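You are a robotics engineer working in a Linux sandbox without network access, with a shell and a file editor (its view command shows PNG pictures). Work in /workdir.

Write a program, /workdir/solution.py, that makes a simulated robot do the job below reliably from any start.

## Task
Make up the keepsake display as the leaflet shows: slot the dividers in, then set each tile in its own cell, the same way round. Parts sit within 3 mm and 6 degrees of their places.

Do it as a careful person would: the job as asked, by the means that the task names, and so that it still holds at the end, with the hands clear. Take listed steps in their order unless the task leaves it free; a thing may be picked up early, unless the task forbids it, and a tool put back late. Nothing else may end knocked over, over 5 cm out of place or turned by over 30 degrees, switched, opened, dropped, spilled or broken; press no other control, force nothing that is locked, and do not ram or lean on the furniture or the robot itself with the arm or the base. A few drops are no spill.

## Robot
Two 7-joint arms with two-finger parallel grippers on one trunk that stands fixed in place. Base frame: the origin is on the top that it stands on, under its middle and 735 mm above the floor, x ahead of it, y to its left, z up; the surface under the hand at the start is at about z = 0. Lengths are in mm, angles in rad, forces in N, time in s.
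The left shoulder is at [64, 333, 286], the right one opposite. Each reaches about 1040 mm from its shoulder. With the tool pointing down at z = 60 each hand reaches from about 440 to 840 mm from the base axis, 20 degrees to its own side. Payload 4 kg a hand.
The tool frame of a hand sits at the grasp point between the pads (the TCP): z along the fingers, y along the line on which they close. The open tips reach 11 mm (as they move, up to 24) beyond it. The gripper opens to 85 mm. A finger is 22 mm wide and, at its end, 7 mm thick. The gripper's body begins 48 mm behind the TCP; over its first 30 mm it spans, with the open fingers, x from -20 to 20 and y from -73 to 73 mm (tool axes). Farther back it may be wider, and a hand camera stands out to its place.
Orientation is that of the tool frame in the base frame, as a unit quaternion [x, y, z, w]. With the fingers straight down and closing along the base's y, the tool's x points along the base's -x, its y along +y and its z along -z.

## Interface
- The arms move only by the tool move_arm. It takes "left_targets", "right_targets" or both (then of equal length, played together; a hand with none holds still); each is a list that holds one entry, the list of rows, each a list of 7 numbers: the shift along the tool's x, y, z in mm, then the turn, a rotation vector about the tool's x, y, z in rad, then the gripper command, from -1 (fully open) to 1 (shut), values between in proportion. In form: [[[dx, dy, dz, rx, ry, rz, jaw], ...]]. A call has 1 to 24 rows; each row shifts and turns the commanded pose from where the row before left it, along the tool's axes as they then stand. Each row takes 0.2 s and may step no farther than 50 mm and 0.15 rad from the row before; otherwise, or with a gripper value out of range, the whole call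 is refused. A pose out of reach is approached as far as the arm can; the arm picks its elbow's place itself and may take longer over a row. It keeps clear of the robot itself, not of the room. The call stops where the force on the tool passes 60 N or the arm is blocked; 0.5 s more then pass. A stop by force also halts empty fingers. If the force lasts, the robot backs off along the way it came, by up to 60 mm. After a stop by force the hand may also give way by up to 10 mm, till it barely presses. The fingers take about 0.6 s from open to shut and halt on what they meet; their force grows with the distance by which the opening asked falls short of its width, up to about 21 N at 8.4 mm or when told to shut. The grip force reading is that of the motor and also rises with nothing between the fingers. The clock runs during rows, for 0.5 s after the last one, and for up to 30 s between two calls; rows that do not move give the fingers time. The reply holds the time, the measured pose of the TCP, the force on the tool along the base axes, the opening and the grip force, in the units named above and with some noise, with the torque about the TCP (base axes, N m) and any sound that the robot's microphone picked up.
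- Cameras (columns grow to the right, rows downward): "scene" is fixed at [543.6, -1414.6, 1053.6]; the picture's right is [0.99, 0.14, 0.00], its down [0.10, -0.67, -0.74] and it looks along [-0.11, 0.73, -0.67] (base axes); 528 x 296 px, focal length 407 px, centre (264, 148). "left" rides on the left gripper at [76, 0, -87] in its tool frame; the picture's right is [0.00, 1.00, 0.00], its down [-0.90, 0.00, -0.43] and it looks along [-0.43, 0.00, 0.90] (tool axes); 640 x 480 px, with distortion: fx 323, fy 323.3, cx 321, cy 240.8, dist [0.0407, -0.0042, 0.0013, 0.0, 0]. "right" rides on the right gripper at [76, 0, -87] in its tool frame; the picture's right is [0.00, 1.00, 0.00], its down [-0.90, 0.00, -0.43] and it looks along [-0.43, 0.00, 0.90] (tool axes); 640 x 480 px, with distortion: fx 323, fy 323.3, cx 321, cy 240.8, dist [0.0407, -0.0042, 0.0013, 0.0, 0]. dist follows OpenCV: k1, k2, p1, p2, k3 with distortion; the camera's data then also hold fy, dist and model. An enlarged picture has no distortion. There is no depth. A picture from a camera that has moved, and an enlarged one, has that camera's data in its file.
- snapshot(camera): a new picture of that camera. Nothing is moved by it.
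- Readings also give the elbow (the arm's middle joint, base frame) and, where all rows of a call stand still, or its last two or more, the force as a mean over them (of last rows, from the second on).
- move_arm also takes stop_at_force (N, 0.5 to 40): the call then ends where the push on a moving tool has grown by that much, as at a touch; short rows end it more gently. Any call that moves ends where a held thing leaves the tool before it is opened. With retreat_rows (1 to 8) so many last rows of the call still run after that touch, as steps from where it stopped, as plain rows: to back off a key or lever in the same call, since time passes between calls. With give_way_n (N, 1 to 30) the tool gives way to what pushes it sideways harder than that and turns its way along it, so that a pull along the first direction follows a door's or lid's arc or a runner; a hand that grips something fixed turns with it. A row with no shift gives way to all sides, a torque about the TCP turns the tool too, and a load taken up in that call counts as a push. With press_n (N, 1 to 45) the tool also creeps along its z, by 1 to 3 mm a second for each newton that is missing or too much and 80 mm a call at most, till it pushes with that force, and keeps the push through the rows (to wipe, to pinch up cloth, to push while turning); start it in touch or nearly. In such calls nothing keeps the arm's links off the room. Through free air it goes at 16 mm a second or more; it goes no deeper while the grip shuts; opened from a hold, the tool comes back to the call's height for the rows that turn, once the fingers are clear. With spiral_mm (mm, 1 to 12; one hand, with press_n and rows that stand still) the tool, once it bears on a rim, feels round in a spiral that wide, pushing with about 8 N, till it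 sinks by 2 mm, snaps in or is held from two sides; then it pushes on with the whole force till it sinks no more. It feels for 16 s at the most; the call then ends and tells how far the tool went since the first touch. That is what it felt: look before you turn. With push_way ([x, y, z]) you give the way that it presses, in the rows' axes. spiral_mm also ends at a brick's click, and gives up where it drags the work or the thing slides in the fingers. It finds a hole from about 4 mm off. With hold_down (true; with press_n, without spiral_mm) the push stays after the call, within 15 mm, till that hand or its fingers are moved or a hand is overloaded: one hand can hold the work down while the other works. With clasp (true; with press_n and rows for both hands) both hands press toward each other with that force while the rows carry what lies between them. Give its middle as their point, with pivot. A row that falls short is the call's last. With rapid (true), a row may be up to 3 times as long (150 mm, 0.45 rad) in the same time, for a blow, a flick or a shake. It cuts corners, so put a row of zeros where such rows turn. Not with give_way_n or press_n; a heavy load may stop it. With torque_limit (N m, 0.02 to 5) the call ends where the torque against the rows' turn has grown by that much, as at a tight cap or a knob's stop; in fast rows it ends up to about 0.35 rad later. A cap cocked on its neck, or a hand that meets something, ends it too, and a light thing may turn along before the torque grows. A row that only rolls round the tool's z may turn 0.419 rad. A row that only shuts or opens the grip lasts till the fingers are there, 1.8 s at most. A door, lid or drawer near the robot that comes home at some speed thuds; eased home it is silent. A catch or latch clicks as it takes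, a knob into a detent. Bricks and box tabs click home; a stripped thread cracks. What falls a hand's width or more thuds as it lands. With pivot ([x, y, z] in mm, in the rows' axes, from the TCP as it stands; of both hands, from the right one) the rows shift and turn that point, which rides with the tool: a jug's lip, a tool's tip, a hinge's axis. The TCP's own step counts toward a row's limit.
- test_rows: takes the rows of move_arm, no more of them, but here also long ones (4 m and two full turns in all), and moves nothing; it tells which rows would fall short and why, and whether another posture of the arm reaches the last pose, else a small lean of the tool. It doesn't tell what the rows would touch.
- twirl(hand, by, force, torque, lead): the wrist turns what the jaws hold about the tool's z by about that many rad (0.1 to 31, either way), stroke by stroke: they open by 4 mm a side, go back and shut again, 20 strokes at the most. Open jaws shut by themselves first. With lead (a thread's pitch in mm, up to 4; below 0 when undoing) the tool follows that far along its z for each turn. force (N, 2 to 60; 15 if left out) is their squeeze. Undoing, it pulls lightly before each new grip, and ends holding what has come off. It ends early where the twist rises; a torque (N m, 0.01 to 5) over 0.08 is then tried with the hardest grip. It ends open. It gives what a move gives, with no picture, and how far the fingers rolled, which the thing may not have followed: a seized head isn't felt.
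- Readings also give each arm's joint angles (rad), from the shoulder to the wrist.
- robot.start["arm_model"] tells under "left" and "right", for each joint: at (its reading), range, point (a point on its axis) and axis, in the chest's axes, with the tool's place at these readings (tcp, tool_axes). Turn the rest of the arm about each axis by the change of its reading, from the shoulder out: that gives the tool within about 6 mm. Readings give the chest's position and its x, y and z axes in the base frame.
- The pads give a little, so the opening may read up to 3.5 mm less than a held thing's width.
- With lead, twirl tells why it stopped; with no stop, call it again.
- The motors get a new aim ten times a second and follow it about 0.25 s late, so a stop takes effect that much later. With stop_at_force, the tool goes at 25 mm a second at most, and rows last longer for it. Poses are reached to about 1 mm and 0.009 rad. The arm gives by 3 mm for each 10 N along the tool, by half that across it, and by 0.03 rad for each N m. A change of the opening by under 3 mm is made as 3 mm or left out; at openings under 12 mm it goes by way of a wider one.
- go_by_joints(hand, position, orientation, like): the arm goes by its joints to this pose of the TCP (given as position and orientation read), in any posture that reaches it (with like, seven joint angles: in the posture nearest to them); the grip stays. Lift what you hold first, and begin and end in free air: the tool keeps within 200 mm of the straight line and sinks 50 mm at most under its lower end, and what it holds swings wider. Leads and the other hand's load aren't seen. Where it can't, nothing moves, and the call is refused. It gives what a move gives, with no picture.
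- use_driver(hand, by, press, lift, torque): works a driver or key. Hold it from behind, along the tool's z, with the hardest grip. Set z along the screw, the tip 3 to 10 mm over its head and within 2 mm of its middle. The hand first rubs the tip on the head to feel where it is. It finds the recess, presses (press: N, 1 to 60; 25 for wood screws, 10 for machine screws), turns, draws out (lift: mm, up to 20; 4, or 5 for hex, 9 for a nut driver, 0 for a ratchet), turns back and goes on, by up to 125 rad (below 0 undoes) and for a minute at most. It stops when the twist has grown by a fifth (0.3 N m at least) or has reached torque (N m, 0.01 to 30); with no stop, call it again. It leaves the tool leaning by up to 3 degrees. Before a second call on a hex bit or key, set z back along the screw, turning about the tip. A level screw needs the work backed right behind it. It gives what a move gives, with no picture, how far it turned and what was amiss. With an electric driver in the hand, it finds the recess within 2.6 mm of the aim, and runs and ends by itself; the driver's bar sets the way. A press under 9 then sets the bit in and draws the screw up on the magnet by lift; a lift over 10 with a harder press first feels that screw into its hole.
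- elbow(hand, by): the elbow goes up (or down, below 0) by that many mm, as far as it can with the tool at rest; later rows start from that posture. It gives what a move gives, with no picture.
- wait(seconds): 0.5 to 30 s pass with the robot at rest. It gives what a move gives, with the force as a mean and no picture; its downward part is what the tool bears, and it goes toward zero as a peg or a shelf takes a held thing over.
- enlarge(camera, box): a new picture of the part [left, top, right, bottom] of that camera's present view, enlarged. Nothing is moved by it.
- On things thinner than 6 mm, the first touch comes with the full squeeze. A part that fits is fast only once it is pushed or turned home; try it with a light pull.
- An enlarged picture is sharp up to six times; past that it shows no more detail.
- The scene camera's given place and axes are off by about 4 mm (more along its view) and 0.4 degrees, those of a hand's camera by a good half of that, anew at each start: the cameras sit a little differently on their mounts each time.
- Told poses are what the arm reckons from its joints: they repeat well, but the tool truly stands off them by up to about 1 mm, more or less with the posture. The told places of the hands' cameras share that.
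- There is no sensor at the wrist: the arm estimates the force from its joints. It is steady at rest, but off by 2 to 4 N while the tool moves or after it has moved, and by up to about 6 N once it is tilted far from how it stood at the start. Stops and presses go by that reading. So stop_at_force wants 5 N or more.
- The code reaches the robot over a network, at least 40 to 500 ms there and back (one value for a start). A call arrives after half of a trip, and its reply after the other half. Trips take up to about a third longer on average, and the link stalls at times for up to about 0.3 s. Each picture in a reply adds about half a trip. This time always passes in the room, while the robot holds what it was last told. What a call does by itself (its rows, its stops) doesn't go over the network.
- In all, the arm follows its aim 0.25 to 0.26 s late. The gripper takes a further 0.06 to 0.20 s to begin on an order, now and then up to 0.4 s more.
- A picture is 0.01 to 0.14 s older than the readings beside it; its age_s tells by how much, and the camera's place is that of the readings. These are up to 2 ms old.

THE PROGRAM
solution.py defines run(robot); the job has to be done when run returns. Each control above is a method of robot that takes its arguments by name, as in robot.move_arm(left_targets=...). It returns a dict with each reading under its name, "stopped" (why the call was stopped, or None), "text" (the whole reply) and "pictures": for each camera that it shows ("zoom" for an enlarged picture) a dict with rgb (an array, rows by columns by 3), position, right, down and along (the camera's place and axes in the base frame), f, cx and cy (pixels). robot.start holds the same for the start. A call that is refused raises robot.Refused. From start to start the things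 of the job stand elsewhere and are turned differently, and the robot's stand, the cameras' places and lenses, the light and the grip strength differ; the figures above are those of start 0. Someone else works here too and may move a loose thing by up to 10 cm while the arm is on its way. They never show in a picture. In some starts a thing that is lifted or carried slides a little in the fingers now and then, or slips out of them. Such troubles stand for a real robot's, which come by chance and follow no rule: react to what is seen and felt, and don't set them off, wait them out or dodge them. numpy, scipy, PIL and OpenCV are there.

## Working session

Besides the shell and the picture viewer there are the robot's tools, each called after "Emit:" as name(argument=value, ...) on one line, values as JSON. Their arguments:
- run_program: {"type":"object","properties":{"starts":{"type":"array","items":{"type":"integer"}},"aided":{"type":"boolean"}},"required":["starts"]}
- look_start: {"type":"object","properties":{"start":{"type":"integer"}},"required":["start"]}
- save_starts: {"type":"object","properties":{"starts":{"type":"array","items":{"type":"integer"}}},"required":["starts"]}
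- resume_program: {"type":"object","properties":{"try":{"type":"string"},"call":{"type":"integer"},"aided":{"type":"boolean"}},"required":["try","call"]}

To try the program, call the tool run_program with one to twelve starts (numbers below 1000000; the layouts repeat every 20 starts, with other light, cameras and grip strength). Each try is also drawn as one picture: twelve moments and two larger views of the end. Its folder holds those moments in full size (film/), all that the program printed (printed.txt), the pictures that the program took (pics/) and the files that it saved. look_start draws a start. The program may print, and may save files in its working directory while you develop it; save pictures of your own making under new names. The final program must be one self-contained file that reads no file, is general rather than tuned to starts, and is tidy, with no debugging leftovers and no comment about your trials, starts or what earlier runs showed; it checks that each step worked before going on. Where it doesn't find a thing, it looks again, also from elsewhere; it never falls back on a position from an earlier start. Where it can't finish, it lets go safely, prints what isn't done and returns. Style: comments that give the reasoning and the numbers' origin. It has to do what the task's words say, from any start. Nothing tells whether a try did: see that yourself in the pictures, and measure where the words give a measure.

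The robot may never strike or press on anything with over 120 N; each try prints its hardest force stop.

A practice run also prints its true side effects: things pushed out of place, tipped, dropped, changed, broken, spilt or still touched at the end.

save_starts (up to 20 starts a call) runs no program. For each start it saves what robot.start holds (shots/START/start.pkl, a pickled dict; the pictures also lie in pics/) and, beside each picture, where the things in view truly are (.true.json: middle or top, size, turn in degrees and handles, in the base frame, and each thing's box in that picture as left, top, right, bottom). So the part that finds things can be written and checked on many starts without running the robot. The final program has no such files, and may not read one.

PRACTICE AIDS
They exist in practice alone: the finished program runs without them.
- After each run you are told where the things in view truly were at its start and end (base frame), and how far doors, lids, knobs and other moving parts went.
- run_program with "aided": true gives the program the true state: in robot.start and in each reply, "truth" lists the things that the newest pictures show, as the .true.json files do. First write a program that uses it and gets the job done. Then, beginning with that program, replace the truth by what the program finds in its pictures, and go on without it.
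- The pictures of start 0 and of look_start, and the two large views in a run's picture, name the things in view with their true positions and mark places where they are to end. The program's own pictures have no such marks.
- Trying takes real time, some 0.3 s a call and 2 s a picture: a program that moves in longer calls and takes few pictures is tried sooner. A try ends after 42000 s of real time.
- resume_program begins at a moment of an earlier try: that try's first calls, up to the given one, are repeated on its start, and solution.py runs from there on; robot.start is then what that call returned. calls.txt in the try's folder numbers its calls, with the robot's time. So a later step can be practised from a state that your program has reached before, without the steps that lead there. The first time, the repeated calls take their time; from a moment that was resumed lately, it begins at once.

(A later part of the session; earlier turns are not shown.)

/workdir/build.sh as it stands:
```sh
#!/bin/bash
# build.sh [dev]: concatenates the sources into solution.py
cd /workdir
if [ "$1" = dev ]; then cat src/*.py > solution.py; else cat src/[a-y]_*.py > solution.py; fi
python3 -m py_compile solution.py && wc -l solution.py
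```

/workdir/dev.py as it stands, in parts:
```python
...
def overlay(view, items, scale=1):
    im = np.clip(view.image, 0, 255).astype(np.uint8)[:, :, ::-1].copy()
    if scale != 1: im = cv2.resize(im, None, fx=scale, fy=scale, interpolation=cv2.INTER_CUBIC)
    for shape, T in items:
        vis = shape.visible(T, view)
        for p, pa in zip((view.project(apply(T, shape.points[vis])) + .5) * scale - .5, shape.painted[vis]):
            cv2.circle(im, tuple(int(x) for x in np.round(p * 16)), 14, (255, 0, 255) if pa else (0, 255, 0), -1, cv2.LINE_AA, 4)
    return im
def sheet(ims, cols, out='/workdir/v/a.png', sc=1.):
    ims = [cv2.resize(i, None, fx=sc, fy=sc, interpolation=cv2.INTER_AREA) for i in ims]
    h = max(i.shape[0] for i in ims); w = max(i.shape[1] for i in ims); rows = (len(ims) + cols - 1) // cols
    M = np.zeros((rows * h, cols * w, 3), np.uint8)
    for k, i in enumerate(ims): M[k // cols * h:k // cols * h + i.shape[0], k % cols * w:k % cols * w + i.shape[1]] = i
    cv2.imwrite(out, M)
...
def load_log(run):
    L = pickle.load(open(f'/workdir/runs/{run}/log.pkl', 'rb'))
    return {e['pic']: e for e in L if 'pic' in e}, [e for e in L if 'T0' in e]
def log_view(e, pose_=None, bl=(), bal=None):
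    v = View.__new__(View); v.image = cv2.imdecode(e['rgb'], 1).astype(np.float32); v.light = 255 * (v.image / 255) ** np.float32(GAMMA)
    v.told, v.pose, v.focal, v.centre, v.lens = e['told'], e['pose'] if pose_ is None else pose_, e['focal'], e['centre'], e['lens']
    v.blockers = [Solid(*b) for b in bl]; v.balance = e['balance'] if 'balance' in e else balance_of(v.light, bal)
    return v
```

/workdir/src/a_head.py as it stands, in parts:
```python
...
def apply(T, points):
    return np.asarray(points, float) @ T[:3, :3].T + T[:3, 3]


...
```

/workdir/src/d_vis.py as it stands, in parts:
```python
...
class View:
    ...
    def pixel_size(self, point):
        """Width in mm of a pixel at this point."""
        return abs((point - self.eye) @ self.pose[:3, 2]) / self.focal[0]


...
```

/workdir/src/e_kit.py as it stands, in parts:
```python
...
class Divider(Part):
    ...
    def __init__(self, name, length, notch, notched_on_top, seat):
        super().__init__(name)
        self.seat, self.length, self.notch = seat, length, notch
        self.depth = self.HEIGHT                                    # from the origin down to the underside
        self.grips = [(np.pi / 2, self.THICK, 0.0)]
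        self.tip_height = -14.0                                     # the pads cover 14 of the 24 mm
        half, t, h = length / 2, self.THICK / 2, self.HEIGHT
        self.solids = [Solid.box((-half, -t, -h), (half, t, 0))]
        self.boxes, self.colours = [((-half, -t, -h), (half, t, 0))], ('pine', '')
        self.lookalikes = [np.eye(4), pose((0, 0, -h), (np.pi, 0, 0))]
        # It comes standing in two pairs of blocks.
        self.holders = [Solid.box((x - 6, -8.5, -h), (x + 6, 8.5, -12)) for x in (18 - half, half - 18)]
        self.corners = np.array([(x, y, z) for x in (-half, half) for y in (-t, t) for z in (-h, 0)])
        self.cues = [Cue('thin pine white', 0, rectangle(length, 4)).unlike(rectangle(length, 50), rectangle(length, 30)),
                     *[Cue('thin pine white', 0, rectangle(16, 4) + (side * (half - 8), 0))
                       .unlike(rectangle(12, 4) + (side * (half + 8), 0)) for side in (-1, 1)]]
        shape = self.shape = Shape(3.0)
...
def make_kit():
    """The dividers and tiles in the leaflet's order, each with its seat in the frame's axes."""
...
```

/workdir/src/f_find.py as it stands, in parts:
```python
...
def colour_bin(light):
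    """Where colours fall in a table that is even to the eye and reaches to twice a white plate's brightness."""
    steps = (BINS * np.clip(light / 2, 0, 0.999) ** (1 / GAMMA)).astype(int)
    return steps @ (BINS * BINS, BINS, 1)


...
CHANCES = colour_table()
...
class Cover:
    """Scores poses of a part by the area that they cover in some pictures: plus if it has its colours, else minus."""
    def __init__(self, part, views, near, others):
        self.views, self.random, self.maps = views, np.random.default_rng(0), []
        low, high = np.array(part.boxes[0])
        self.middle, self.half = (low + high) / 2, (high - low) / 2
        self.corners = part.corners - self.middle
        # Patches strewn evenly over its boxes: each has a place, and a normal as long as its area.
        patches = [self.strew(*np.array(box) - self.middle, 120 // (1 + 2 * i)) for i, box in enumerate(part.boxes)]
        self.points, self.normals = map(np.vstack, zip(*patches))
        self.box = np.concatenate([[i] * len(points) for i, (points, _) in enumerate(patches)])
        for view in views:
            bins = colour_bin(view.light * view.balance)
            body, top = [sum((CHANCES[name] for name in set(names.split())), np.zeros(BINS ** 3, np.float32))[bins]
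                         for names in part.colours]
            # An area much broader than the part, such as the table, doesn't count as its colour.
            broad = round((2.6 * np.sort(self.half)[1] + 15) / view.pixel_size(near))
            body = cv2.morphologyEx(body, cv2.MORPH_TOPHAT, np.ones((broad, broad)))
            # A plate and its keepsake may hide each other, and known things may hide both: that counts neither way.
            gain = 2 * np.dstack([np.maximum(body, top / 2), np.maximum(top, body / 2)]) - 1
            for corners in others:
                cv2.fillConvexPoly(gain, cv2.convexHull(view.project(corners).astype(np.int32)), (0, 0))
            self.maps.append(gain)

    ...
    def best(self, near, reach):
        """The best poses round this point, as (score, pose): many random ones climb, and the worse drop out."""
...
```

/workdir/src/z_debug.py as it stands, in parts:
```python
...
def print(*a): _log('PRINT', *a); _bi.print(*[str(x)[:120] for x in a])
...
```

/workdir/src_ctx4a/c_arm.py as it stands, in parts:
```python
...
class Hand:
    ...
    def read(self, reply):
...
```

```bash
cd /workdir && ./build.sh dev && cat exp/drop.py >> solution.py && python3 -m py_compile solution.py && cat dev.py && cat s17.py
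```

```text
1825 solution.py
import pickle, glob, json, sys, time
for f in sorted(glob.glob('/workdir/src/[a-y]_*.py')): exec(compile(open(f).read(), f, 'exec'))
np.set_printoptions(precision=3, suppress=True, linewidth=170)
def overlay(view, items, scale=1):
    im = np.clip(view.image, 0, 255).astype(np.uint8)[:, :, ::-1].copy()
    if scale != 1: im = cv2.resize(im, None, fx=scale, fy=scale, interpolation=cv2.INTER_CUBIC)
    for shape, T in items:
        vis = shape.visible(T, view)
        for p, pa in zip((view.project(apply(T, shape.points[vis])) + .5) * scale - .5, shape.painted[vis]):
            cv2.circle(im, tuple(int(x) for x in np.round(p * 16)), 14, (255, 0, 255) if pa else (0, 255, 0), -1, cv2.LINE_AA, 4)
    return im
def sheet(ims, cols, out='/workdir/v/a.png', sc=1.):
    ims = [cv2.resize(i, None, fx=sc, fy=sc, interpolation=cv2.INTER_AREA) for i in ims]
    h = max(i.shape[0] for i in ims); w = max(i.shape[1] for i in ims); rows = (len(ims) + cols - 1) // cols
    M = np.zeros((rows * h, cols * w, 3), np.uint8)
    for k, i in enumerate(ims): M[k // cols * h:k // cols * h + i.shape[0], k % cols * w:k % cols * w + i.shape[1]] = i
    cv2.imwrite(out, M)
def rectify(view, T, hx, hy, z, res):
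    yy, xx = np.mgrid[hy:-hy - 1e-6:-res, -hx:hx + 1e-6:res]
    return np.clip(view.colours(apply(T, np.stack([xx, yy, xx * 0 + z], -1))), 0, 255).astype(np.uint8)[:, :, ::-1].copy()
def bundle(make, par, T, views, mount, free_mount, widths=(2, 1.2, .8, .5, .3, .25), spread=(5, 5, 5, .1, .1, .1), view_sd=(.3, .0005), fixed=()):
    """fit shape parameters, pose, mount, per-view offsets"""
    names = [k for k in par if k not in fixed]; nv = len(views); par = dict(par)
    off = np.zeros((nv, 6)); tot = np.zeros(6)
    for w in widths:
        for v, o in zip(views, off): v.pose = nudged(v.told @ mount, o)
        sh = make(par); ms = [Marks(sh, T, v, 3 * w + .5) for v in views]
        dP = []
        for k in names:
            s2 = make({**par, k: par[k] + 1e-4}); assert len(s2.points) == len(sh.points), k
            dP.append((s2.points - sh.points) / 1e-4 @ T[:3, :3].T)
        Js = []
        for i, (m, v) in enumerate(zip(ms, views)):
            Rc = v.pose[:3, :3]; J = np.zeros((len(m.index), 12 + 6 * nv + len(names)))
            J[:, :6] = m.by_thing; J[:, 6:9] = m.by_camera[:, :3] @ Rc; J[:, 9:12] = m.by_camera[:, 3:] @ Rc
            J[:, 12 + 6 * i:18 + 6 * i] = m.by_camera
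            for j, d in enumerate(dP): J[:, 12 + 6 * nv + j] = (d[m.index] * m.across).sum(1)
            Js.append(J)
        sd = np.r_[spread, np.array([3, 3, 3, .006, .006, .006]) * (1 if free_mount else 1e-5), np.tile(np.repeat(view_sd, 3), nv), np.full(len(names), 2.)]
        x0 = np.r_[tot, np.zeros(6), off.ravel(), np.zeros(len(names))]; x = np.zeros(len(sd))
        for _ in range(6):
            A = np.diag(1 / sd ** 2); b = -A @ (x0 + x); res = []
            for m, J in zip(ms, Js):
                miss, wt = m.match(J @ x, w); res.append((miss, wt))
                A += (J.T * wt) @ J / w ** 2; b += (J.T * wt) @ miss / w ** 2
            x += np.linalg.solve(A, b)
        T = nudged(T, x[:6]); tot += x[:6]; mount = mount @ pose(x[6:9], x[9:12]); off += x[12:12 + 6 * nv].reshape(nv, 6)
        for j, k in enumerate(names): par[k] += x[12 + 6 * nv + j]
    for v, o in zip(views, off): v.pose = nudged(v.told @ mount, o)
    rms = [(round(float(np.sqrt((wt * mi ** 2).sum() / (wt.sum() + 1e-9))), 3), round(float(wt.mean()), 2) if len(wt) else 0) for mi, wt in res]
    return {k: round(float(v), 2) for k, v in par.items()}, T, mount, off, rms
def load_log(run):
    L = pickle.load(open(f'/workdir/runs/{run}/log.pkl', 'rb'))
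    return {e['pic']: e for e in L if 'pic' in e}, [e for e in L if 'T0' in e]
def log_view(e, pose_=None, bl=(), bal=None):
    v = View.__new__(View); v.image = cv2.imdecode(e['rgb'], 1).astype(np.float32); v.light = 255 * (v.image / 255) ** np.float32(GAMMA)
    v.told, v.pose, v.focal, v.centre, v.lens = e['told'], e['pose'] if pose_ is None else pose_, e['focal'], e['centre'], e['lens']
    v.blockers = [Solid(*b) for b in bl]; v.balance = e['balance'] if 'balance' in e else balance_of(v.light, bal)
    return v
from dev import *
run=sys.argv[1]; ns=[int(x) for x in sys.argv[2:]]
pics,fits=load_log(run); d,t=make_kit(); kit={p.name:p for p in d+t}
ims=[]
for n in ns:
    fs=[f for f in fits if n in f['n']]
    if fs:
        f=fs[-1]; i=f['n'].index(n); v=log_view(pics[n],f['poses'][i],f['bl'][i])
        ims.append(overlay(v,[(kit[f['part']].shape if f['part'] in kit else frame_shape(),f['T'])])); print(n,f['who'],f['part'],round(f['s'],2))
    else: ims.append(overlay(log_view(pics[n]),[]))
sheet(ims,2)
```

Emit:
run_program(starts=[0,7,8,13], aided=true)

```text
start 0: the program ran to its end; ended at 216 s after 106 calls; force stops 0; side effects: none; picture: runs/016_start0/film.png
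truly, at the start (base frame, mm): long divider middle [110.0, -187.0, 21.0], turned -45.0 degrees; long divider middle [159.0, -138.0, 21.0], turned -45.0 degrees; short divider middle [209.0, -88.0, 21.0], turned -45.0 degrees; short divider middle [258.0, -39.0, 21.0], turned -45.0 degrees; cotton reel tile middle [361.0, -486.0, 28.0], turned 106.0 degrees; wooden house tile middle [663.0, -426.0, 26.0], turned 29.0 degrees; thimble tile middle [694.0, -494.0, 27.0], turned -40.0 degrees; wooden star tile middle [573.0, -361.0, 26.0], turned -45.0 degrees; holiday photo tile middle [436.0, -597.0, 24.0], turned -16.0 degrees; wooden heart tile middle [563.0, -700.0, 26.0], turned -135.0 degrees; paper rose tile middle [694.0, -616.0, 21.0], turned 55.0 degrees; toy block tile middle [802.0, -493.0, 24.0], turned -48.0 degrees; party cork tile middle [513.0, -488.0, 29.0], turned -6.0 degrees; keepsake display leaflet middle [575.0, -111.0, 133.0], turned -45.0 degrees; keepsake frame middle [385.0, -301.0, 24.0], turned -45.0 degrees; project board middle [385.0, -301.0, 10.0], turned -45.0 degrees
truly, at the end (base frame, mm): long divider middle [224.0, -315.0, 11.0], turned -45.0 degrees; long divider middle [258.0, -204.0, 29.0], turned -45.0 degrees; short divider middle [209.0, -88.0, 21.0], turned -45.0 degrees; short divider middle [258.0, -39.0, 21.0], turned -45.0 degrees; cotton reel tile middle [361.0, -486.0, 28.0], turned 106.0 degrees; wooden house tile middle [663.0, -426.0, 26.0], turned 29.0 degrees; thimble tile middle [694.0, -494.0, 27.0], turned -40.0 degrees; wooden star tile middle [573.0, -361.0, 26.0], turned -45.0 degrees; holiday photo tile middle [436.0, -597.0, 24.0], turned -16.0 degrees; wooden heart tile middle [563.0, -700.0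, 26.0], turned -135.0 degrees; paper rose tile middle [694.0, -616.0, 21.0], turned 55.0 degrees; toy block tile middle [802.0, -493.0, 24.0], turned -48.0 degrees; party cork tile middle [513.0, -488.0, 29.0], turned -6.0 degrees
Giving up: -1.3341176470588234 is not a number from -1 to 1.
Not done: long divider, long divider, short divider, short divider, cotton reel, house, thimble, star, photo, heart, ros

start 7: the program ran to its end; ended at 678 s after 339 calls; force stops 0; side effects: none; picture: runs/016_start7/film.png
truly, at the start (base frame, mm): long divider middle [110.0, -187.0, 21.0], turned -45.0 degrees; long divider middle [159.0, -138.0, 21.0], turned -45.0 degrees; short divider middle [209.0, -88.0, 21.0], turned -45.0 degrees; short divider middle [258.0, -39.0, 21.0], turned -45.0 degrees; cotton reel tile middle [556.0, -630.0, 28.0], turned 46.0 degrees; wooden house tile middle [658.0, -408.0, 26.0], turned 122.0 degrees; thimble tile middle [717.0, -577.0, 25.0], turned -19.0 degrees; wooden star tile middle [540.0, -392.0, 26.0], turned 161.0 degrees; holiday photo tile middle [431.0, -590.0, 24.0], turned -149.0 degrees; wooden heart tile middle [333.0, -497.0, 23.0], turned -128.0 degrees; paper rose tile middle [735.0, -465.0, 26.0], turned -119.0 degrees; toy block tile middle [593.0, -524.0, 26.0], turned 133.0 degrees; party cork tile middle [473.0, -431.0, 29.0], turned 140.0 degrees; keepsake display leaflet middle [605.0, -137.0, 133.0], turned -45.0 degrees; keepsake frame middle [385.0, -301.0, 24.0], turned -45.0 degrees; project board middle [385.0, -301.0, 10.0], turned -45.0 degrees
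truly, at the end (base frame, mm): long divider middle [124.0, -193.0, 21.0], turned -44.0 degrees; long divider middle [175.0, -161.0, 31.0], turned -46.0 degrees; short divider middle [227.0, -95.0, 28.0], turned -51.0 degrees; short divider middle [254.0, -42.0, 21.0], turned -45.0 degrees; cotton reel tile middle [463.0, -309.0, 33.0], turned -123.0 degrees; wooden house tile middle [642.0, -476.0, 26.0], turned 123.0 degrees; thimble tile middle [706.0, -562.0, 27.0], turned -21.0 degrees; wooden star tile middle [524.0, -361.0, 37.0], turned -172.0 degrees; holiday photo tile middle [431.0, -590.0, 24.0], turned -149.0 degrees; wooden heart tile middle [351.0, -482.0, 26.0], turned -117.0 degrees; paper rose tile middle [614.0, -379.0, 26.0], turned -97.0 degrees; toy block tile middle [565.0, -489.0, 26.0], turned 134.0 degrees; party cork tile middle [460.0, -434.0, 26.0], turned 49.0 degrees
The display is made up.

start 8: the program ran to its end; ended at 756 s after 341 calls; force stops 0; side effects: none; picture: runs/016_start8/film.png
truly, at the start (base frame, mm): long divider middle [110.0, -187.0, 21.0], turned -45.0 degrees; long divider middle [159.0, -138.0, 21.0], turned -45.0 degrees; short divider middle [209.0, -88.0, 21.0], turned -45.0 degrees; short divider middle [258.0, -39.0, 21.0], turned -45.0 degrees; cotton reel tile middle [491.0, -522.0, 28.0], turned 70.0 degrees; wooden house tile middle [747.0, -542.0, 25.0], turned -25.0 degrees; thimble tile middle [706.0, -418.0, 27.0], turned -40.0 degrees; wooden star tile middle [573.0, -361.0, 26.0], turned -45.0 degrees; holiday photo tile middle [494.0, -646.0, 25.0], turned 161.0 degrees; wooden heart tile middle [596.0, -702.0, 24.0], turned -166.0 degrees; paper rose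 tile middle [785.0, -458.0, 23.0], turned -103.0 degrees; toy block tile middle [610.0, -472.0, 26.0], turned -144.0 degrees; party cork tile middle [509.0, -424.0, 29.0], turned -45.0 degrees; keepsake display leaflet middle [575.0, -111.0, 133.0], turned -45.0 degrees; keepsake frame middle [385.0, -301.0, 24.0], turned -45.0 degrees; project board middle [385.0, -301.0, 10.0], turned -45.0 degrees
truly, at the end (base frame, mm): long divider middle [148.0, -203.0, 17.0], turned -45.0 degrees; long divider middle [183.0, -144.0, 18.0], turned -45.0 degrees; short divider middle [212.0, -84.0, 21.0], turned -45.0 degrees; short divider middle [279.0, -60.0, 17.0], turned -72.0 degrees; cotton reel tile middle [427.0, -284.0, 43.0], turned -111.0 degrees; wooden house tile middle [746.0, -539.0, 26.0], turned -25.0 degrees; thimble tile middle [694.0, -412.0, 27.0], turned -41.0 degrees; wooden star tile middle [574.0, -361.0, 26.0], turned -46.0 degrees; holiday photo tile middle [499.0, -522.0, 26.0], turned -154.0 degrees; wooden heart tile middle [581.0, -598.0, 26.0], turned -139.0 degrees; paper rose tile middle [775.0, -456.0, 25.0], turned -113.0 degrees; toy block tile middle [505.0, -358.0, 29.0], turned -172.0 degrees; party cork tile middle [512.0, -425.0, 29.0], turned -45.0 degrees
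The display is made up.

start 13: the program ran to its end; ended at 636 s after 349 calls; force stops 0; side effects: none; picture: runs/016_start13/film.png
truly, at the start (base frame, mm): long divider middle [110.0, -187.0, 21.0], turned -45.0 degrees; long divider middle [159.0, -138.0, 21.0], turned -45.0 degrees; short divider middle [209.0, -88.0, 21.0], turned -45.0 degrees; short divider middle [258.0, -39.0, 21.0], turned -45.0 degrees; cotton reel tile middle [357.0, -569.0, 19.0], turned 163.0 degrees; wooden house tile middle [586.0, -491.0, 26.0], turned 21.0 degrees; thimble tile middle [634.0, -601.0, 27.0], turned 158.0 degrees; wooden star tile middle [460.0, -467.0, 26.0], turned 136.0 degrees; holiday photo tile middle [484.0, -566.0, 26.0], turned -45.0 degrees; wooden heart tile middle [561.0, -663.0, 26.0], turned -31.0 degrees; paper rose tile middle [684.0, -508.0, 26.0], turned 92.0 degrees; toy block tile middle [701.0, -371.0, 24.0], turned 93.0 degrees; party cork tile middle [542.0, -356.0, 29.0], turned 55.0 degrees; keepsake display leaflet middle [575.0, -111.0, 133.0], turned -45.0 degrees; keepsake frame middle [385.0, -301.0, 24.0], turned -45.0 degrees; project board middle [385.0, -301.0, 10.0], turned -45.0 degrees
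truly, at the end (base frame, mm): long divider middle [142.0, -188.0, 11.0], turned -44.0 degrees; long divider middle [182.0, -143.0, 18.0], turned -45.0 degrees; short divider middle [195.0, -103.0, 16.0], turned -45.0 degrees; short divider middle [278.0, -23.0, 11.0], turned -46.0 degrees; cotton reel tile middle [399.0, -384.0, 44.0], turned 138.0 degrees; wooden house tile middle [564.0, -433.0, 26.0], turned 8.0 degrees; thimble tile middle [626.0, -567.0, 27.0], turned 156.0 degrees; wooden star tile middle [461.0, -468.0, 26.0], turned 135.0 degrees; holiday photo tile middle [485.0, -496.0, 46.0], turned -37.0 degrees; wooden heart tile middle [547.0, -556.0, 26.0], turned -36.0 degrees; paper rose tile middle [629.0, -428.0, 30.0], turned 85.0 degrees; toy block tile middle [587.0, -351.0, 26.0], turned 91.0 degrees; party cork tile middle [508.0, -368.0, 29.0], turned 66.0 degrees
The display is made up.
```

```bash
cd /workdir && for s in 0 7 8 13; do echo "#### $s"; grep -E "^(DROP|T |TRUE|    at .*cover|   fit measure_fallen|EXC|Trace)" runs/016_start$s/log.txt | awk '/^TRUE (long|short)/{print "      " $0; next} {print}' | cut -c1-170; done | head -190
```

```text
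#### 0
DROP long divider 4 7
T dropped
   fit measure_fallen [17, 18, 19] [-1.84  2.92  0.53] [ 2.29  0.73 -1.55] 0.66
    at [ 266.72 -195.28   29.54] [29.89 98.96 95.59] tilt 88 cover [4093, 4075, 4069, 4006, 3973, 3931]
      TRUE long divider [110.0, -187.0, 21.0] -45.0 0
      TRUE long divider [258.0, -204.0, 29.0] -45.0 90
DROP long divider 4 8
T dropped
   fit measure_fallen [23, 24, 25] [  3.32   1.91 -24.1 ] [  -1.18 -178.05  -19.12] 0.78
    at [ 233.05 -305.95   11.19] [ 42.31 101.16 100.08] tilt 91 cover [3981, 3968, 3963, 3959, 3955, 3937]
      TRUE long divider [224.0, -315.0, 11.0] -45.0 90
      TRUE long divider [258.0, -204.0, 29.0] -45.0 90
DROP short divider 3 12
#### 7
DROP long divider 1 8
T dropped
   fit measure_fallen [18, 19, 20] [-1.21 -0.1  -1.11] [10.54  1.46  0.4 ] 0.73
    at [ 115.65 -202.3    22.23] [ 85.02 -34.03 -34.18] tilt 90 cover [3973, 3953, 3931, 3919, 3893, 3858]
      TRUE long divider [124.0, -193.0, 21.0] -44.0 90
      TRUE long divider [159.0, -138.0, 21.0] -45.0 0
DROP long divider 1 7
T dropped
   fit measure_fallen [24, 25, 26] [  0.25  17.02 -13.75] [-145.5    -2.84   -3.04] 0.45
    at [  85.88 -256.76   22.46] [-30.94 -76.13 115.79] tilt 66 cover [526, 483, 439, 400, 390, 367]
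      TRUE long divider [124.0, -193.0, 21.0] -44.0 90
      TRUE long divider [175.0, -161.0, 31.0] -46.0 0
DROP short divider 0 12
T dropped
   fit measure_fallen [30, 31, 32] [ -0.32  -3.6  -23.67] [168.94  -0.9   -0.41] 0.80
    at [245.89 -51.21  21.69] [-40.84 -98.7  102.49] tilt 88 cover [3734, 3725, 3720, 3718, 3715, 3705]
      TRUE short divider [209.0, -88.0, 21.0] -45.0 0
      TRUE short divider [254.0, -42.0, 21.0] -45.0 90
DROP short divider 1 12
T dropped
   fit measure_fallen [36, 37, 38] [  0.79   4.32 -24.15] [175.68   0.3    0.32] 0.09
    at [ 116.93 -275.24   42.6 ] [-22.27  23.36 -50.25] tilt 31 cover [76, 55, 51, 46, 37, 29]
T the short divider does not lie where it fell
      TRUE short divider [227.0, -96.0, 28.0] -51.0 5
      TRUE short divider [254.0, -42.0, 21.0] -45.0 90
DROP cotton reel 26 34
T dropped
   fit measure_fallen [42, 43, 44] [  1.33 -16.88  -2.88] [-17.64   4.76 -16.91] 0.14
    at [ 450.67 -306.48   33.3 ] [-14.31 -46.14  55.22] tilt 46 cover [1323, 1304, 1295, 1292, 1288, 1275]
T the cotton reel does not lie where it fell
TRUE cotton reel tile [463.0, -309.0, 33.0] -123.0 0
T the house has moved
   fit measure_fallen [48, 49, 50] [-1.95 -0.18 -2.59] [   7.2     0.83 -179.61] 0.74
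    at [ 641.04 -476.91   18.6 ] [  0.08  -0.08 122.53] tilt 0 cover [2093, 2070, 1907, 1506, 1460, 1398]
TRUE wooden house tile [642.0, -476.0, 26.0] 123.0 0
DROP thimble 2 10
T dropped
   fit measure_fallen [54, 55, 56] [ 0.94  0.34 -0.85] [-0.78  7.37 -0.02] 0.71
    at [ 705.48 -562.67   19.51] [  0.26  -1.49 -21.07] tilt 2 cover [1767, 1745, 1724, 1702, 1688, 1664]
TRUE thimble tile [706.0, -562.0, 27.0] -21.0 0
DROP star 3 20
T dropped
   fit measure_fallen [60, 61, 62] [ 2.87 -1.18  0.03] [   8.52    2.94 -172.48] 0.78
    at [ 518.83 -362.64   31.88] [ -54.56   -3.89 -163.44] tilt 37 cover [2114, 2100, 2079, 1958, 1869, 1776]
TRUE wooden star tile [524.0, -361.0, 37.0] -172.0 37
DROP photo 0 13
T dropped
   fit measure_fallen [66, 67, 68] [4.51 3.05 1.78] [170.11   7.27  24.73] 0.16
    at [ 275.99 -458.56   31.45] [114.18 -63.51  -6.59] tilt 130 cover [2612, 2560, 2549, 2544, 2535, 2525]
T the photo does not lie where it fell
TRUE holiday photo tile [431.0, -590.0, 24.0] -149.0 10
DROP heart 3 11
T dropped
   fit measure_fallen [72, 73, 74] [ 1.19 -1.61 -0.46] [  -2.28   14.37 -176.09] 0.81
    at [ 349.54 -482.14   19.12] [  -0.13   -0.27 -117.47] tilt 0 cover [1993, 1910, 1869, 1847, 1748, 1614]
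TRUE wooden heart tile [351.0, -482.0, 26.0] -117.0 0
DROP rose 4 12
T dropped
   fit measure_fallen [78, 79, 80] [ 1.65 -1.23  1.43] [ -15.53    5.42 -176.65] 0.79
    at [ 613.33 -379.74   20.01] [  1.23  -1.03 -96.72] tilt 1 cover [1505, 1309, 1162, 1062, 1049, 1016]
TRUE paper rose tile [614.0, -379.0, 26.0] -97.0 0
DROP toy block 1 8
T dropped
   fit measure_fallen [84, 85, 86] [-0.86 -0.41 -7.04] [ 11.82 -12.9   -0.61] 0.73
    at [ 563.42 -490.06   19.05] [ -0.11   0.03 133.78] tilt 0 cover [1073, 903, 859, 838, 815, 796]
TRUE toy block tile [565.0, -489.0, 26.0] 134.0 0
DROP cork 13 24
T dropped
   fit measure_fallen [90, 91, 92] [ 1.96 20.34  7.52] [ -45.14   71.42 -144.56] 0.10
    at [ 229.68 -483.34   49.88] [-50.33  64.06   5.19] tilt 81 cover [940, 940, 940, 940, 939, 939]
T the cork does not lie where it fell
TRUE party cork tile [460.0, -434.0, 26.0] 49.0 113
#### 8
DROP long divider 1 8
T dropped
   fit measure_fallen [17, 18, 19] [-0.89  2.6  -0.  ] [  -1.57  -14.29 -177.89] 0.72
    at [ 141.07 -210.55   22.11] [-30.19 -73.   118.23] tilt 63 cover [4037, 4033, 4026, 4016, 4011, 3995]
      TRUE long divider [148.0, -203.0, 17.0] -45.0 60
      TRUE long divider [159.0, -138.0, 21.0] -45.0 0
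DROP long divider 1 7
T dropped
   fit measure_fallen [23, 24, 25] [-9.19  0.27  0.16] [ -3.57  25.99 177.68] 0.75
    at [ 176.98 -150.92   25.86] [ 46.93 -19.45 -42.03] tilt 50 cover [1995, 1962, 1934, 1909, 1906, 1849]
      TRUE long divider [148.0, -203.0, 17.0] -45.0 60
      TRUE long divider [183.0, -144.0, 18.0] -45.0 50
DROP short divider 0 12
T dropped
   fit measure_fallen [29, 30, 31] [  0.06  -2.9  -23.99] [169.3   -0.26  -1.05] 0.73
    at [203.65 -92.55  21.19] [-41.55 -99.82 101.5 ] tilt 89 cover [3733, 3725, 3722, 3719, 3713, 3706]
      TRUE short divider [212.0, -84.0, 21.0] -45.0 90
      TRUE short divider [258.0, -39.0, 21.0] -45.0 0
DROP short divider 4 34
T dropped
   fit measure_fallen [35, 36, 37] [ -0.86   0.06 -23.23] [175.51   0.86  -1.27] 0.88
    at [269.23 -63.32  11.1 ] [ -77.55 -107.84   61.23] tilt 121 cover [2842, 2833, 2817, 2795, 2752, 2724]
      TRUE short divider [212.0, -84.0, 21.0] -45.0 90
      TRUE short divider [279.0, -60.0, 17.0] -72.0 121
DROP cotton reel 23 31
T dropped
   fit measure_fallen [41, 42, 43] [-3.99  0.28  0.92] [ 4.31  5.38 94.84] 0.78
    at [ 429.53 -279.12   35.19] [  29.06   19.98 -107.7 ] tilt 30 cover [1754, 1743, 1735, 1721, 1715, 1692]
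TRUE cotton reel tile [427.0, -284.0, 43.0] -111.0 30
DROP house 2 12
T dropped
   fit measure_fallen [47, 48, 49] [ 0.34  0.65 -7.08] [   4.09   28.93 -177.31] 0.80
    at [ 745.33 -537.96   18.96] [  6.82  10.86 -25.45] tilt 13 cover [1818, 1758, 1718, 1496, 1445, 1406]
TRUE wooden house tile [746.0, -539.0, 26.0] -25.0 13
DROP thimble 1 7
T dropped
   fit measure_fallen [53, 54, 55] [-0.64  0.68  2.11] [ 0.24  2.03 -2.81] 0.69
    at [ 694.93 -412.09   19.77] [ -2.08  -1.9  138.79] tilt 2 cover [1551, 1533, 1525, 1496, 1427, 1399]
TRUE thimble tile [694.0, -412.0, 27.0] -41.0 0
DROP star 0 7
T dropped
   fit measure_fallen [59, 60, 61] [-1.44  0.37 -3.01] [ -0.58 -13.03   0.8 ] 0.80
    at [ 574.1  -360.25   19.04] [  0.07  -0.26 -45.57] tilt 0 cover [2076, 1950, 1827, 1783, 1716, 1640]
TRUE wooden star tile [574.0, -361.0, 26.0] -46.0 0
DROP photo 7 20
T dropped
   fit measure_fallen [65, 66, 67] [ 9.21  3.08 -3.84] [ 6.23 -9.52 90.93] 0.13
    at [ 478.36 -662.06   19.33] [-24.87   8.87 126.37] tilt 21 cover [2253, 2249, 2235, 2230, 2228, 2223]
T the photo does not lie where it fell
TRUE holiday photo tile [499.0, -522.0, 26.0] -154.0 0
DROP heart 5 16
T dropped
   fit measure_fallen [71, 72, 73] [-1.52  0.03 -2.88] [  3.5  -11.31   1.35] 0.84
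    at [ 580.88 -598.21   19.83] [   0.17   -0.35 -139.04] tilt 0 cover [1729, 1548, 1287, 1230, 1186, 1154]
TRUE wooden heart tile [581.0, -598.0, 26.0] -139.0 0
DROP rose 2 13
T dropped
   fit measure_fallen [77, 78, 79] [ 0.9   0.06 -7.22] [ -0.   -14.8   -1.47] 0.88
    at [ 773.91 -457.07   18.6 ] [-3.9  17.2  65.73] tilt 17 cover [1329, 1114, 1083, 1077, 1057, 1048]
TRUE paper rose tile [775.0, -456.0, 25.0] -113.0 17
DROP toy block 5 11
T dropped
   fit measure_fallen [83, 84, 85] [-1.16 -3.4  10.47] [-4.05  6.85  5.33] 0.40
    at [ 506.7  -364.13   45.56] [  -1.73   33.22 -169.2 ] tilt 22 cover [3049, 3046, 3043, 3039, 3029, 3020]
T the toy block does not lie where it fell
TRUE toy block tile [505.0, -358.0, 29.0] -172.0 158
DROP cork 0 3
T dropped
   fit measure_fallen [89, 90, 91] [-26.74  -6.03  13.62] [  21.18    9.99 -172.6 ] 0.15
    at [ 401.33 -304.75   46.37] [ 83.29  44.11 -43.15] tilt 91 cover [945, 943, 943, 943, 941, 939]
T the cork does not lie where it fell
TRUE party cork tile [512.0, -425.0, 29.0] -45.0 0
#### 13
DROP long divider 1 8
T dropped
   fit measure_fallen [17, 18, 19] [-0.02  1.12 -0.4 ] [-7.24  1.03  0.17] 0.75
    at [ 150.76 -179.64   10.81] [ 41.51 102.68 100.46] tilt 91 cover [3963, 3943, 3934, 3918, 3913, 3906]
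      TRUE long divider [142.0, -188.0, 11.0] -44.0 90
      TRUE long divider [159.0, -138.0, 21.0] -45.0 0
DROP long divider 1 7
T dropped
   fit measure_fallen [23, 24, 25] [ 4.6  -7.52 -5.75] [  -1.55  116.87 -134.24] 0.65
    at [ 178.59 -126.53   10.84] [-121.72   50.62  -23.22] tilt 130 cover [1580, 1240, 1207, 1161, 1029, 1013]
      TRUE long divider [142.0, -188.0, 11.0] -44.0 90
      TRUE long divider [182.0, -143.0, 18.0] -45.0 130
DROP short divider 0 12
T dropped
   fit measure_fallen [29, 30, 31] [ -0.98   0.86 -22.68] [173.37   0.4   -2.06] 0.73
    at [ 187.17 -110.69   10.77] [ -51.35 -123.6    79.85] tilt 114 cover [3134, 3129, 3116, 3099, 3090, 3053]
      TRUE short divider [195.0, -103.0, 16.0] -45.0 115
      TRUE short divider [258.0, -39.0, 21.0] -45.0 0
DROP short divider 1 12
T dropped
   fit measure_fallen [35, 36, 37] [ -0.17  -1.43 -24.5 ] [174.18   1.74  -0.74] 0.84
    at [286.5  -14.51  11.48] [-83.48  35.48 -36.34] tilt 89 cover [3728, 3726, 3724, 3722, 3720, 3717]
      TRUE short divider [195.0, -103.0, 16.0] -45.0 115
      TRUE short divider [278.0, -23.0, 11.0] -46.0 90
DROP cotton reel 6 9
T dropped
   fit measure_fallen [41, 42, 43] [ 2.06 -2.4  10.47] [ 29.13  15.43 -74.19] 0.72
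    at [ 403.1  -387.49   36.4 ] [-14.04 -36.84 -40.1 ] tilt 39 cover [1295, 1280, 1273, 1255, 1232, 1186]
TRUE cotton reel tile [399.0, -384.0, 44.0] 138.0 38
```

```bash
cd /workdir; grep -E "^(DROP|T |TRUE|    at .*cover|   fit measure_fallen|EXC|Trace)" runs/016_start13/log.txt | tail -42 | cut -c1-150; cat s25.py
```

```text
DROP house 2 9
T dropped
   fit measure_fallen [47, 48, 49] [ 1.49  2.17 -0.58] [-14.17   2.19   6.9 ] 0.76
    at [ 563.47 -432.88   19.  ] [ 0.02 -0.04  8.35] tilt 0 cover [1511, 1174, 1098, 1040, 999, 957]
TRUE wooden house tile [564.0, -433.0, 26.0] 8.0 0
DROP thimble 1 9
T dropped
   fit measure_fallen [53, 54, 55] [-1.4  -1.05  2.67] [ 6.87 -3.59  0.97] 0.78
    at [ 625.79 -567.08   19.29] [ -0.92  -0.96 155.97] tilt 1 cover [1524, 1500, 1479, 1434, 1409, 1401]
TRUE thimble tile [626.0, -567.0, 27.0] 156.0 0
DROP star 0 23
T dropped
   fit measure_fallen [59, 60, 61] [-0.43  0.71 -3.29] [  14.89  -16.24 -175.54] 0.71
    at [ 461.11 -468.81   18.3 ] [  0.03   0.34 135.49] tilt 0 cover [1796, 1715, 1542, 1469, 1394, 1300]
TRUE wooden star tile [461.0, -468.0, 26.0] 136.0 0
DROP photo 2 8
T dropped
   fit measure_fallen [65, 66, 67] [7.49 2.23 5.59] [   0.81   -1.15 -178.03] 0.17
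    at [ 402.65 -586.02   21.02] [ -3.93   2.52 -44.69] tilt 5 cover [1844, 1837, 1830, 1826, 1821, 1810]
T the photo does not lie where it fell
TRUE holiday photo tile [485.0, -496.0, 46.0] -37.0 43
DROP heart 3 9
T dropped
   fit measure_fallen [71, 72, 73] [ 0.11 -2.39  1.19] [  -5.83   10.79 -174.95] 0.79
    at [ 546.42 -556.39   19.54] [ -0.04   0.1  -35.89] tilt 0 cover [1393, 1122, 1023, 994, 978, 907]
TRUE wooden heart tile [547.0, -556.0, 26.0] -36.0 0
DROP rose 2 18
T dropped
   fit measure_fallen [77, 78, 79] [ 0.3   0.98 -2.99] [  8.9   -9.   178.85] 0.84
    at [ 626.89 -427.85   23.82] [11.1   9.82 84.04] tilt 14 cover [1485, 1400, 1338, 1254, 1222, 1216]
TRUE paper rose tile [629.0, -428.0, 30.0] 85.0 14
DROP toy block 4 8
T dropped
   fit measure_fallen [83, 84, 85] [ 0.88 -3.17  1.18] [20.46 -0.24 -1.51] 0.86
    at [ 584.52 -361.69   26.42] [ 11.97   0.52 103.79] tilt 10 cover [1731, 1585, 1478, 1447, 1419, 1379]
TRUE toy block tile [586.0, -362.0, 33.0] 104.0 10
DROP cork 3 10
T dropped
   fit measure_fallen [89, 90, 91] [ 5.12 -1.88 -3.27] [1.75 9.33 0.64] 0.05
    at [ 370.71 -241.75   39.2 ] [ 55.14 -72.44 127.95] tilt 69 cover [963, 962, 962, 962, 962, 962]
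T the cork does not lie where it fell
TRUE party cork tile [508.0, -368.0, 29.0] 66.0 0
from dev import *
d,t=make_kit(); kit={p.name:p for p in d+t}
pics,fits=load_log('015_start7'); n=max(pics); F=flat(385,-301,38,-np.pi/4)
ims=[]
for k,name,u in((n-1,'short divider',-200),(n,'star',180)):
    v=log_view(pics[k]); t0=time.time(); near=apply(F,(u,0,-38)); g=Cover(kit[name],[v],near,[]).best(near,170); print([int(x[0]) for x in g],time.time()-t0)
    T,s=measure_fallen(kit[name],[v],g); print(s,time.time()-t0); ims.append(overlay(v,[(kit[name].shape,T)]))
sheet(ims,2)
```

```bash
cd /workdir && cat > s26.py <<'E'
from dev import *
ims=[]
for run,n in (('016_start7',65),('016_start7',89),('016_start13',64),('016_start13',88),('016_start7',23),('016_start7',35)):
    pics,fits=load_log(run); ims.append(overlay(log_view(pics[n]),[]))
sheet(ims,2)
E
python3 s26.py
```

```text
(no output)
```

View /workdir/v/a.png

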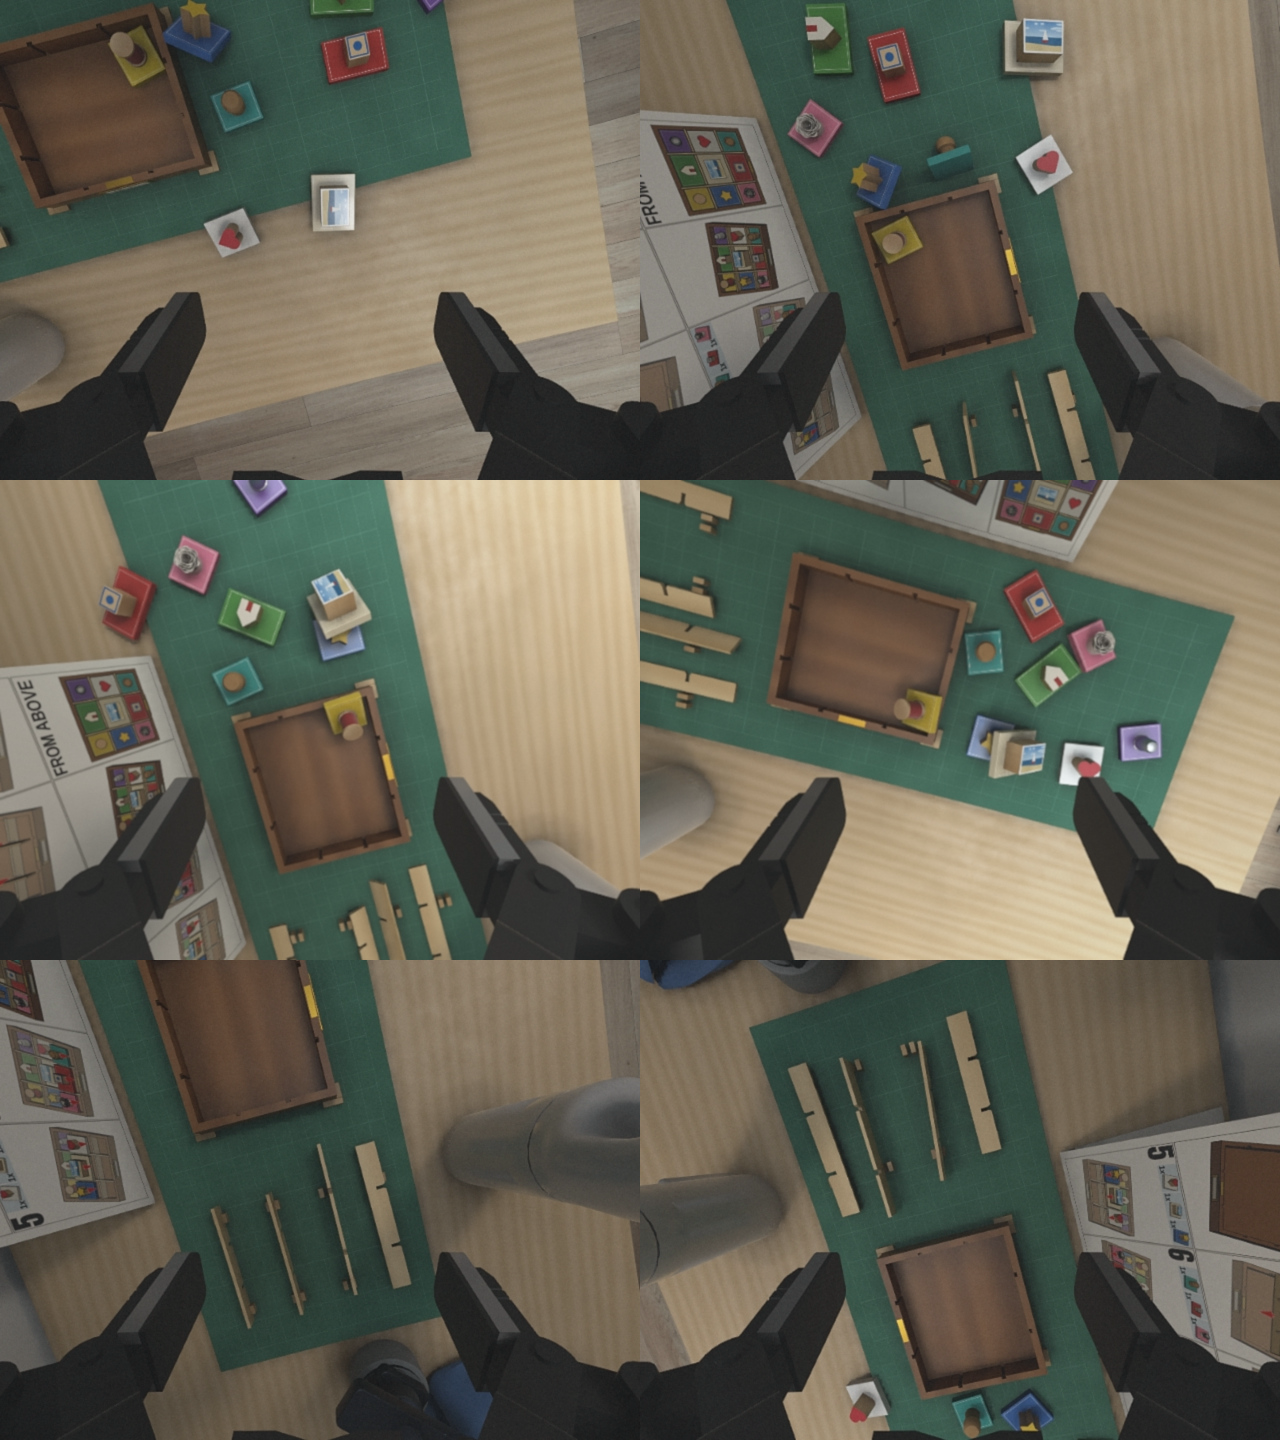

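```bash
cd /workdir && cat > s27.py <<'E'
from dev import *
d,t=make_kit(); kit={p.name:p for p in d+t}
bad=0
for run in sys.argv[1:] or ('016_start0','016_start7','016_start8','016_start13'):
    L=pickle.load(open(f'runs/{run}/log.pkl','rb')); pics={e['pic']:e for e in L if 'pic' in e}
    for i,e in enumerate(L):
        if 'hunt' not in e: continue
        tr=next((x for x in L[i:] if 'truth' in x),None)
        if tr is None: continue
        p=kit[e['hunt']]; key=p.name if isinstance(p,Divider) else p.name.split()[-1]
        cs=[np.array(x['centre']) for x in tr['truth'] if key in x['name']]
        cs=[c for c in cs if all(np.linalg.norm(o.mean(0)[:2]-c[:2])>8 for o in e['others'])]
        v=log_view(pics[e['first']]); g=Cover(p,[v],e['near'],e['others']).best(e['near'],170)
        err=[min(np.linalg.norm(apply(T,p.corners).mean(0)[:2]-c[:2]) for c in cs) for s,T in g]
        ok=err[0]<30; bad+=not ok
        if not ok or g[0][0]<1100: print(run,e['first'],p.name,int(g[0][0]),'err %.0f'%err[0],'OK' if ok else 'BAD', [int(s) for (s,_),x in zip(g,err) if x<30][:1], 'fell %.0f'%min(np.linalg.norm(c[:2]-e['near'][:2]) for c in cs))
print('bad',bad)
E
python3 s27.py
python3 - <<'E'
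import re
s=open('/workdir/src/f_find.py').read()
old=s[s.index("            bins = colour_bin(view.light * view.balance)"):s.index("            # A plate and its keepsake may hide")]
new='''            bins = colour_bin(view.light * view.balance)
            # An area much broader than the part, such as the table, doesn't count as its colour.
            broad = np.ones((round((2.6 * np.sort(self.half)[1] + 15) / view.pixel_size(near)),) * 2)
            body, top = [sum(cv2.morphologyEx(CHANCES[name][bins], cv2.MORPH_TOPHAT, broad) for name in set(names.split()))
                         for names in part.colours]
'''
s=s.replace(old,new); open('/workdir/src/f_find.py','w').write(s)
s=open('/workdir/src/e_kit.py').read()
s=s.replace("('pine', '')","('pine', 'pine')"); open('/workdir/src/e_kit.py','w').write(s)
E
python3 s27.py
```

```text
016_start7 23 long divider 1169 err 133 BAD [] fell 87
016_start7 35 short divider 1007 err 227 BAD [] fell 56
016_start7 65 photo 5385 err 226 BAD [] fell 22
016_start7 89 cork 972 err 154 BAD [] fell 49
016_start8 64 photo 4685 err 152 BAD [] fell 39
016_start8 88 cork 977 err 209 BAD [] fell 83
016_start13 88 cork 971 err 134 BAD [] fell 41
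bad 7
016_start7 23 long divider 1169 err 133 BAD [] fell 87
016_start7 35 short divider 1007 err 227 BAD [] fell 56
016_start7 65 photo 5391 err 215 BAD [] fell 22
016_start7 89 cork 455 err 19 OK [455] fell 49
016_start8 64 photo 3980 err 149 BAD [] fell 39
016_start8 88 cork 867 err 102 BAD [] fell 83
016_start13 88 cork 819 err 7 OK [819] fell 41
bad 5
```

```bash
cd /workdir && cat > s28.py <<'E'
from dev import *
d,t=make_kit(); kit={p.name:p for p in d+t}
ims=[]
for a in sys.argv[1:]:
    run,n=a.split(':'); n=int(n)
    L=pickle.load(open(f'runs/{run}/log.pkl','rb')); pics={e['pic']:e for e in L if 'pic' in e}
    e=next(e for e in L if e.get('first')==n); p=kit[e['hunt']]
    v=log_view(pics[n]); c=Cover(p,[v],e['near'],e['others']); g=c.best(e['near'],170)
    m=np.dstack([c.maps[0][...,1],c.maps[0][...,0],c.maps[0][...,0]])
    ims+= [overlay(v,[(p.shape,g[0][1])]), np.clip(127*(m+1),0,255).astype(np.uint8)]
sheet(ims,4,sc=.62)
E
python3 s28.py 016_start7:65 016_start8:64 016_start8:88 016_start7:89 016_start7:23 016_start7:35
```

```text
(no output)
```

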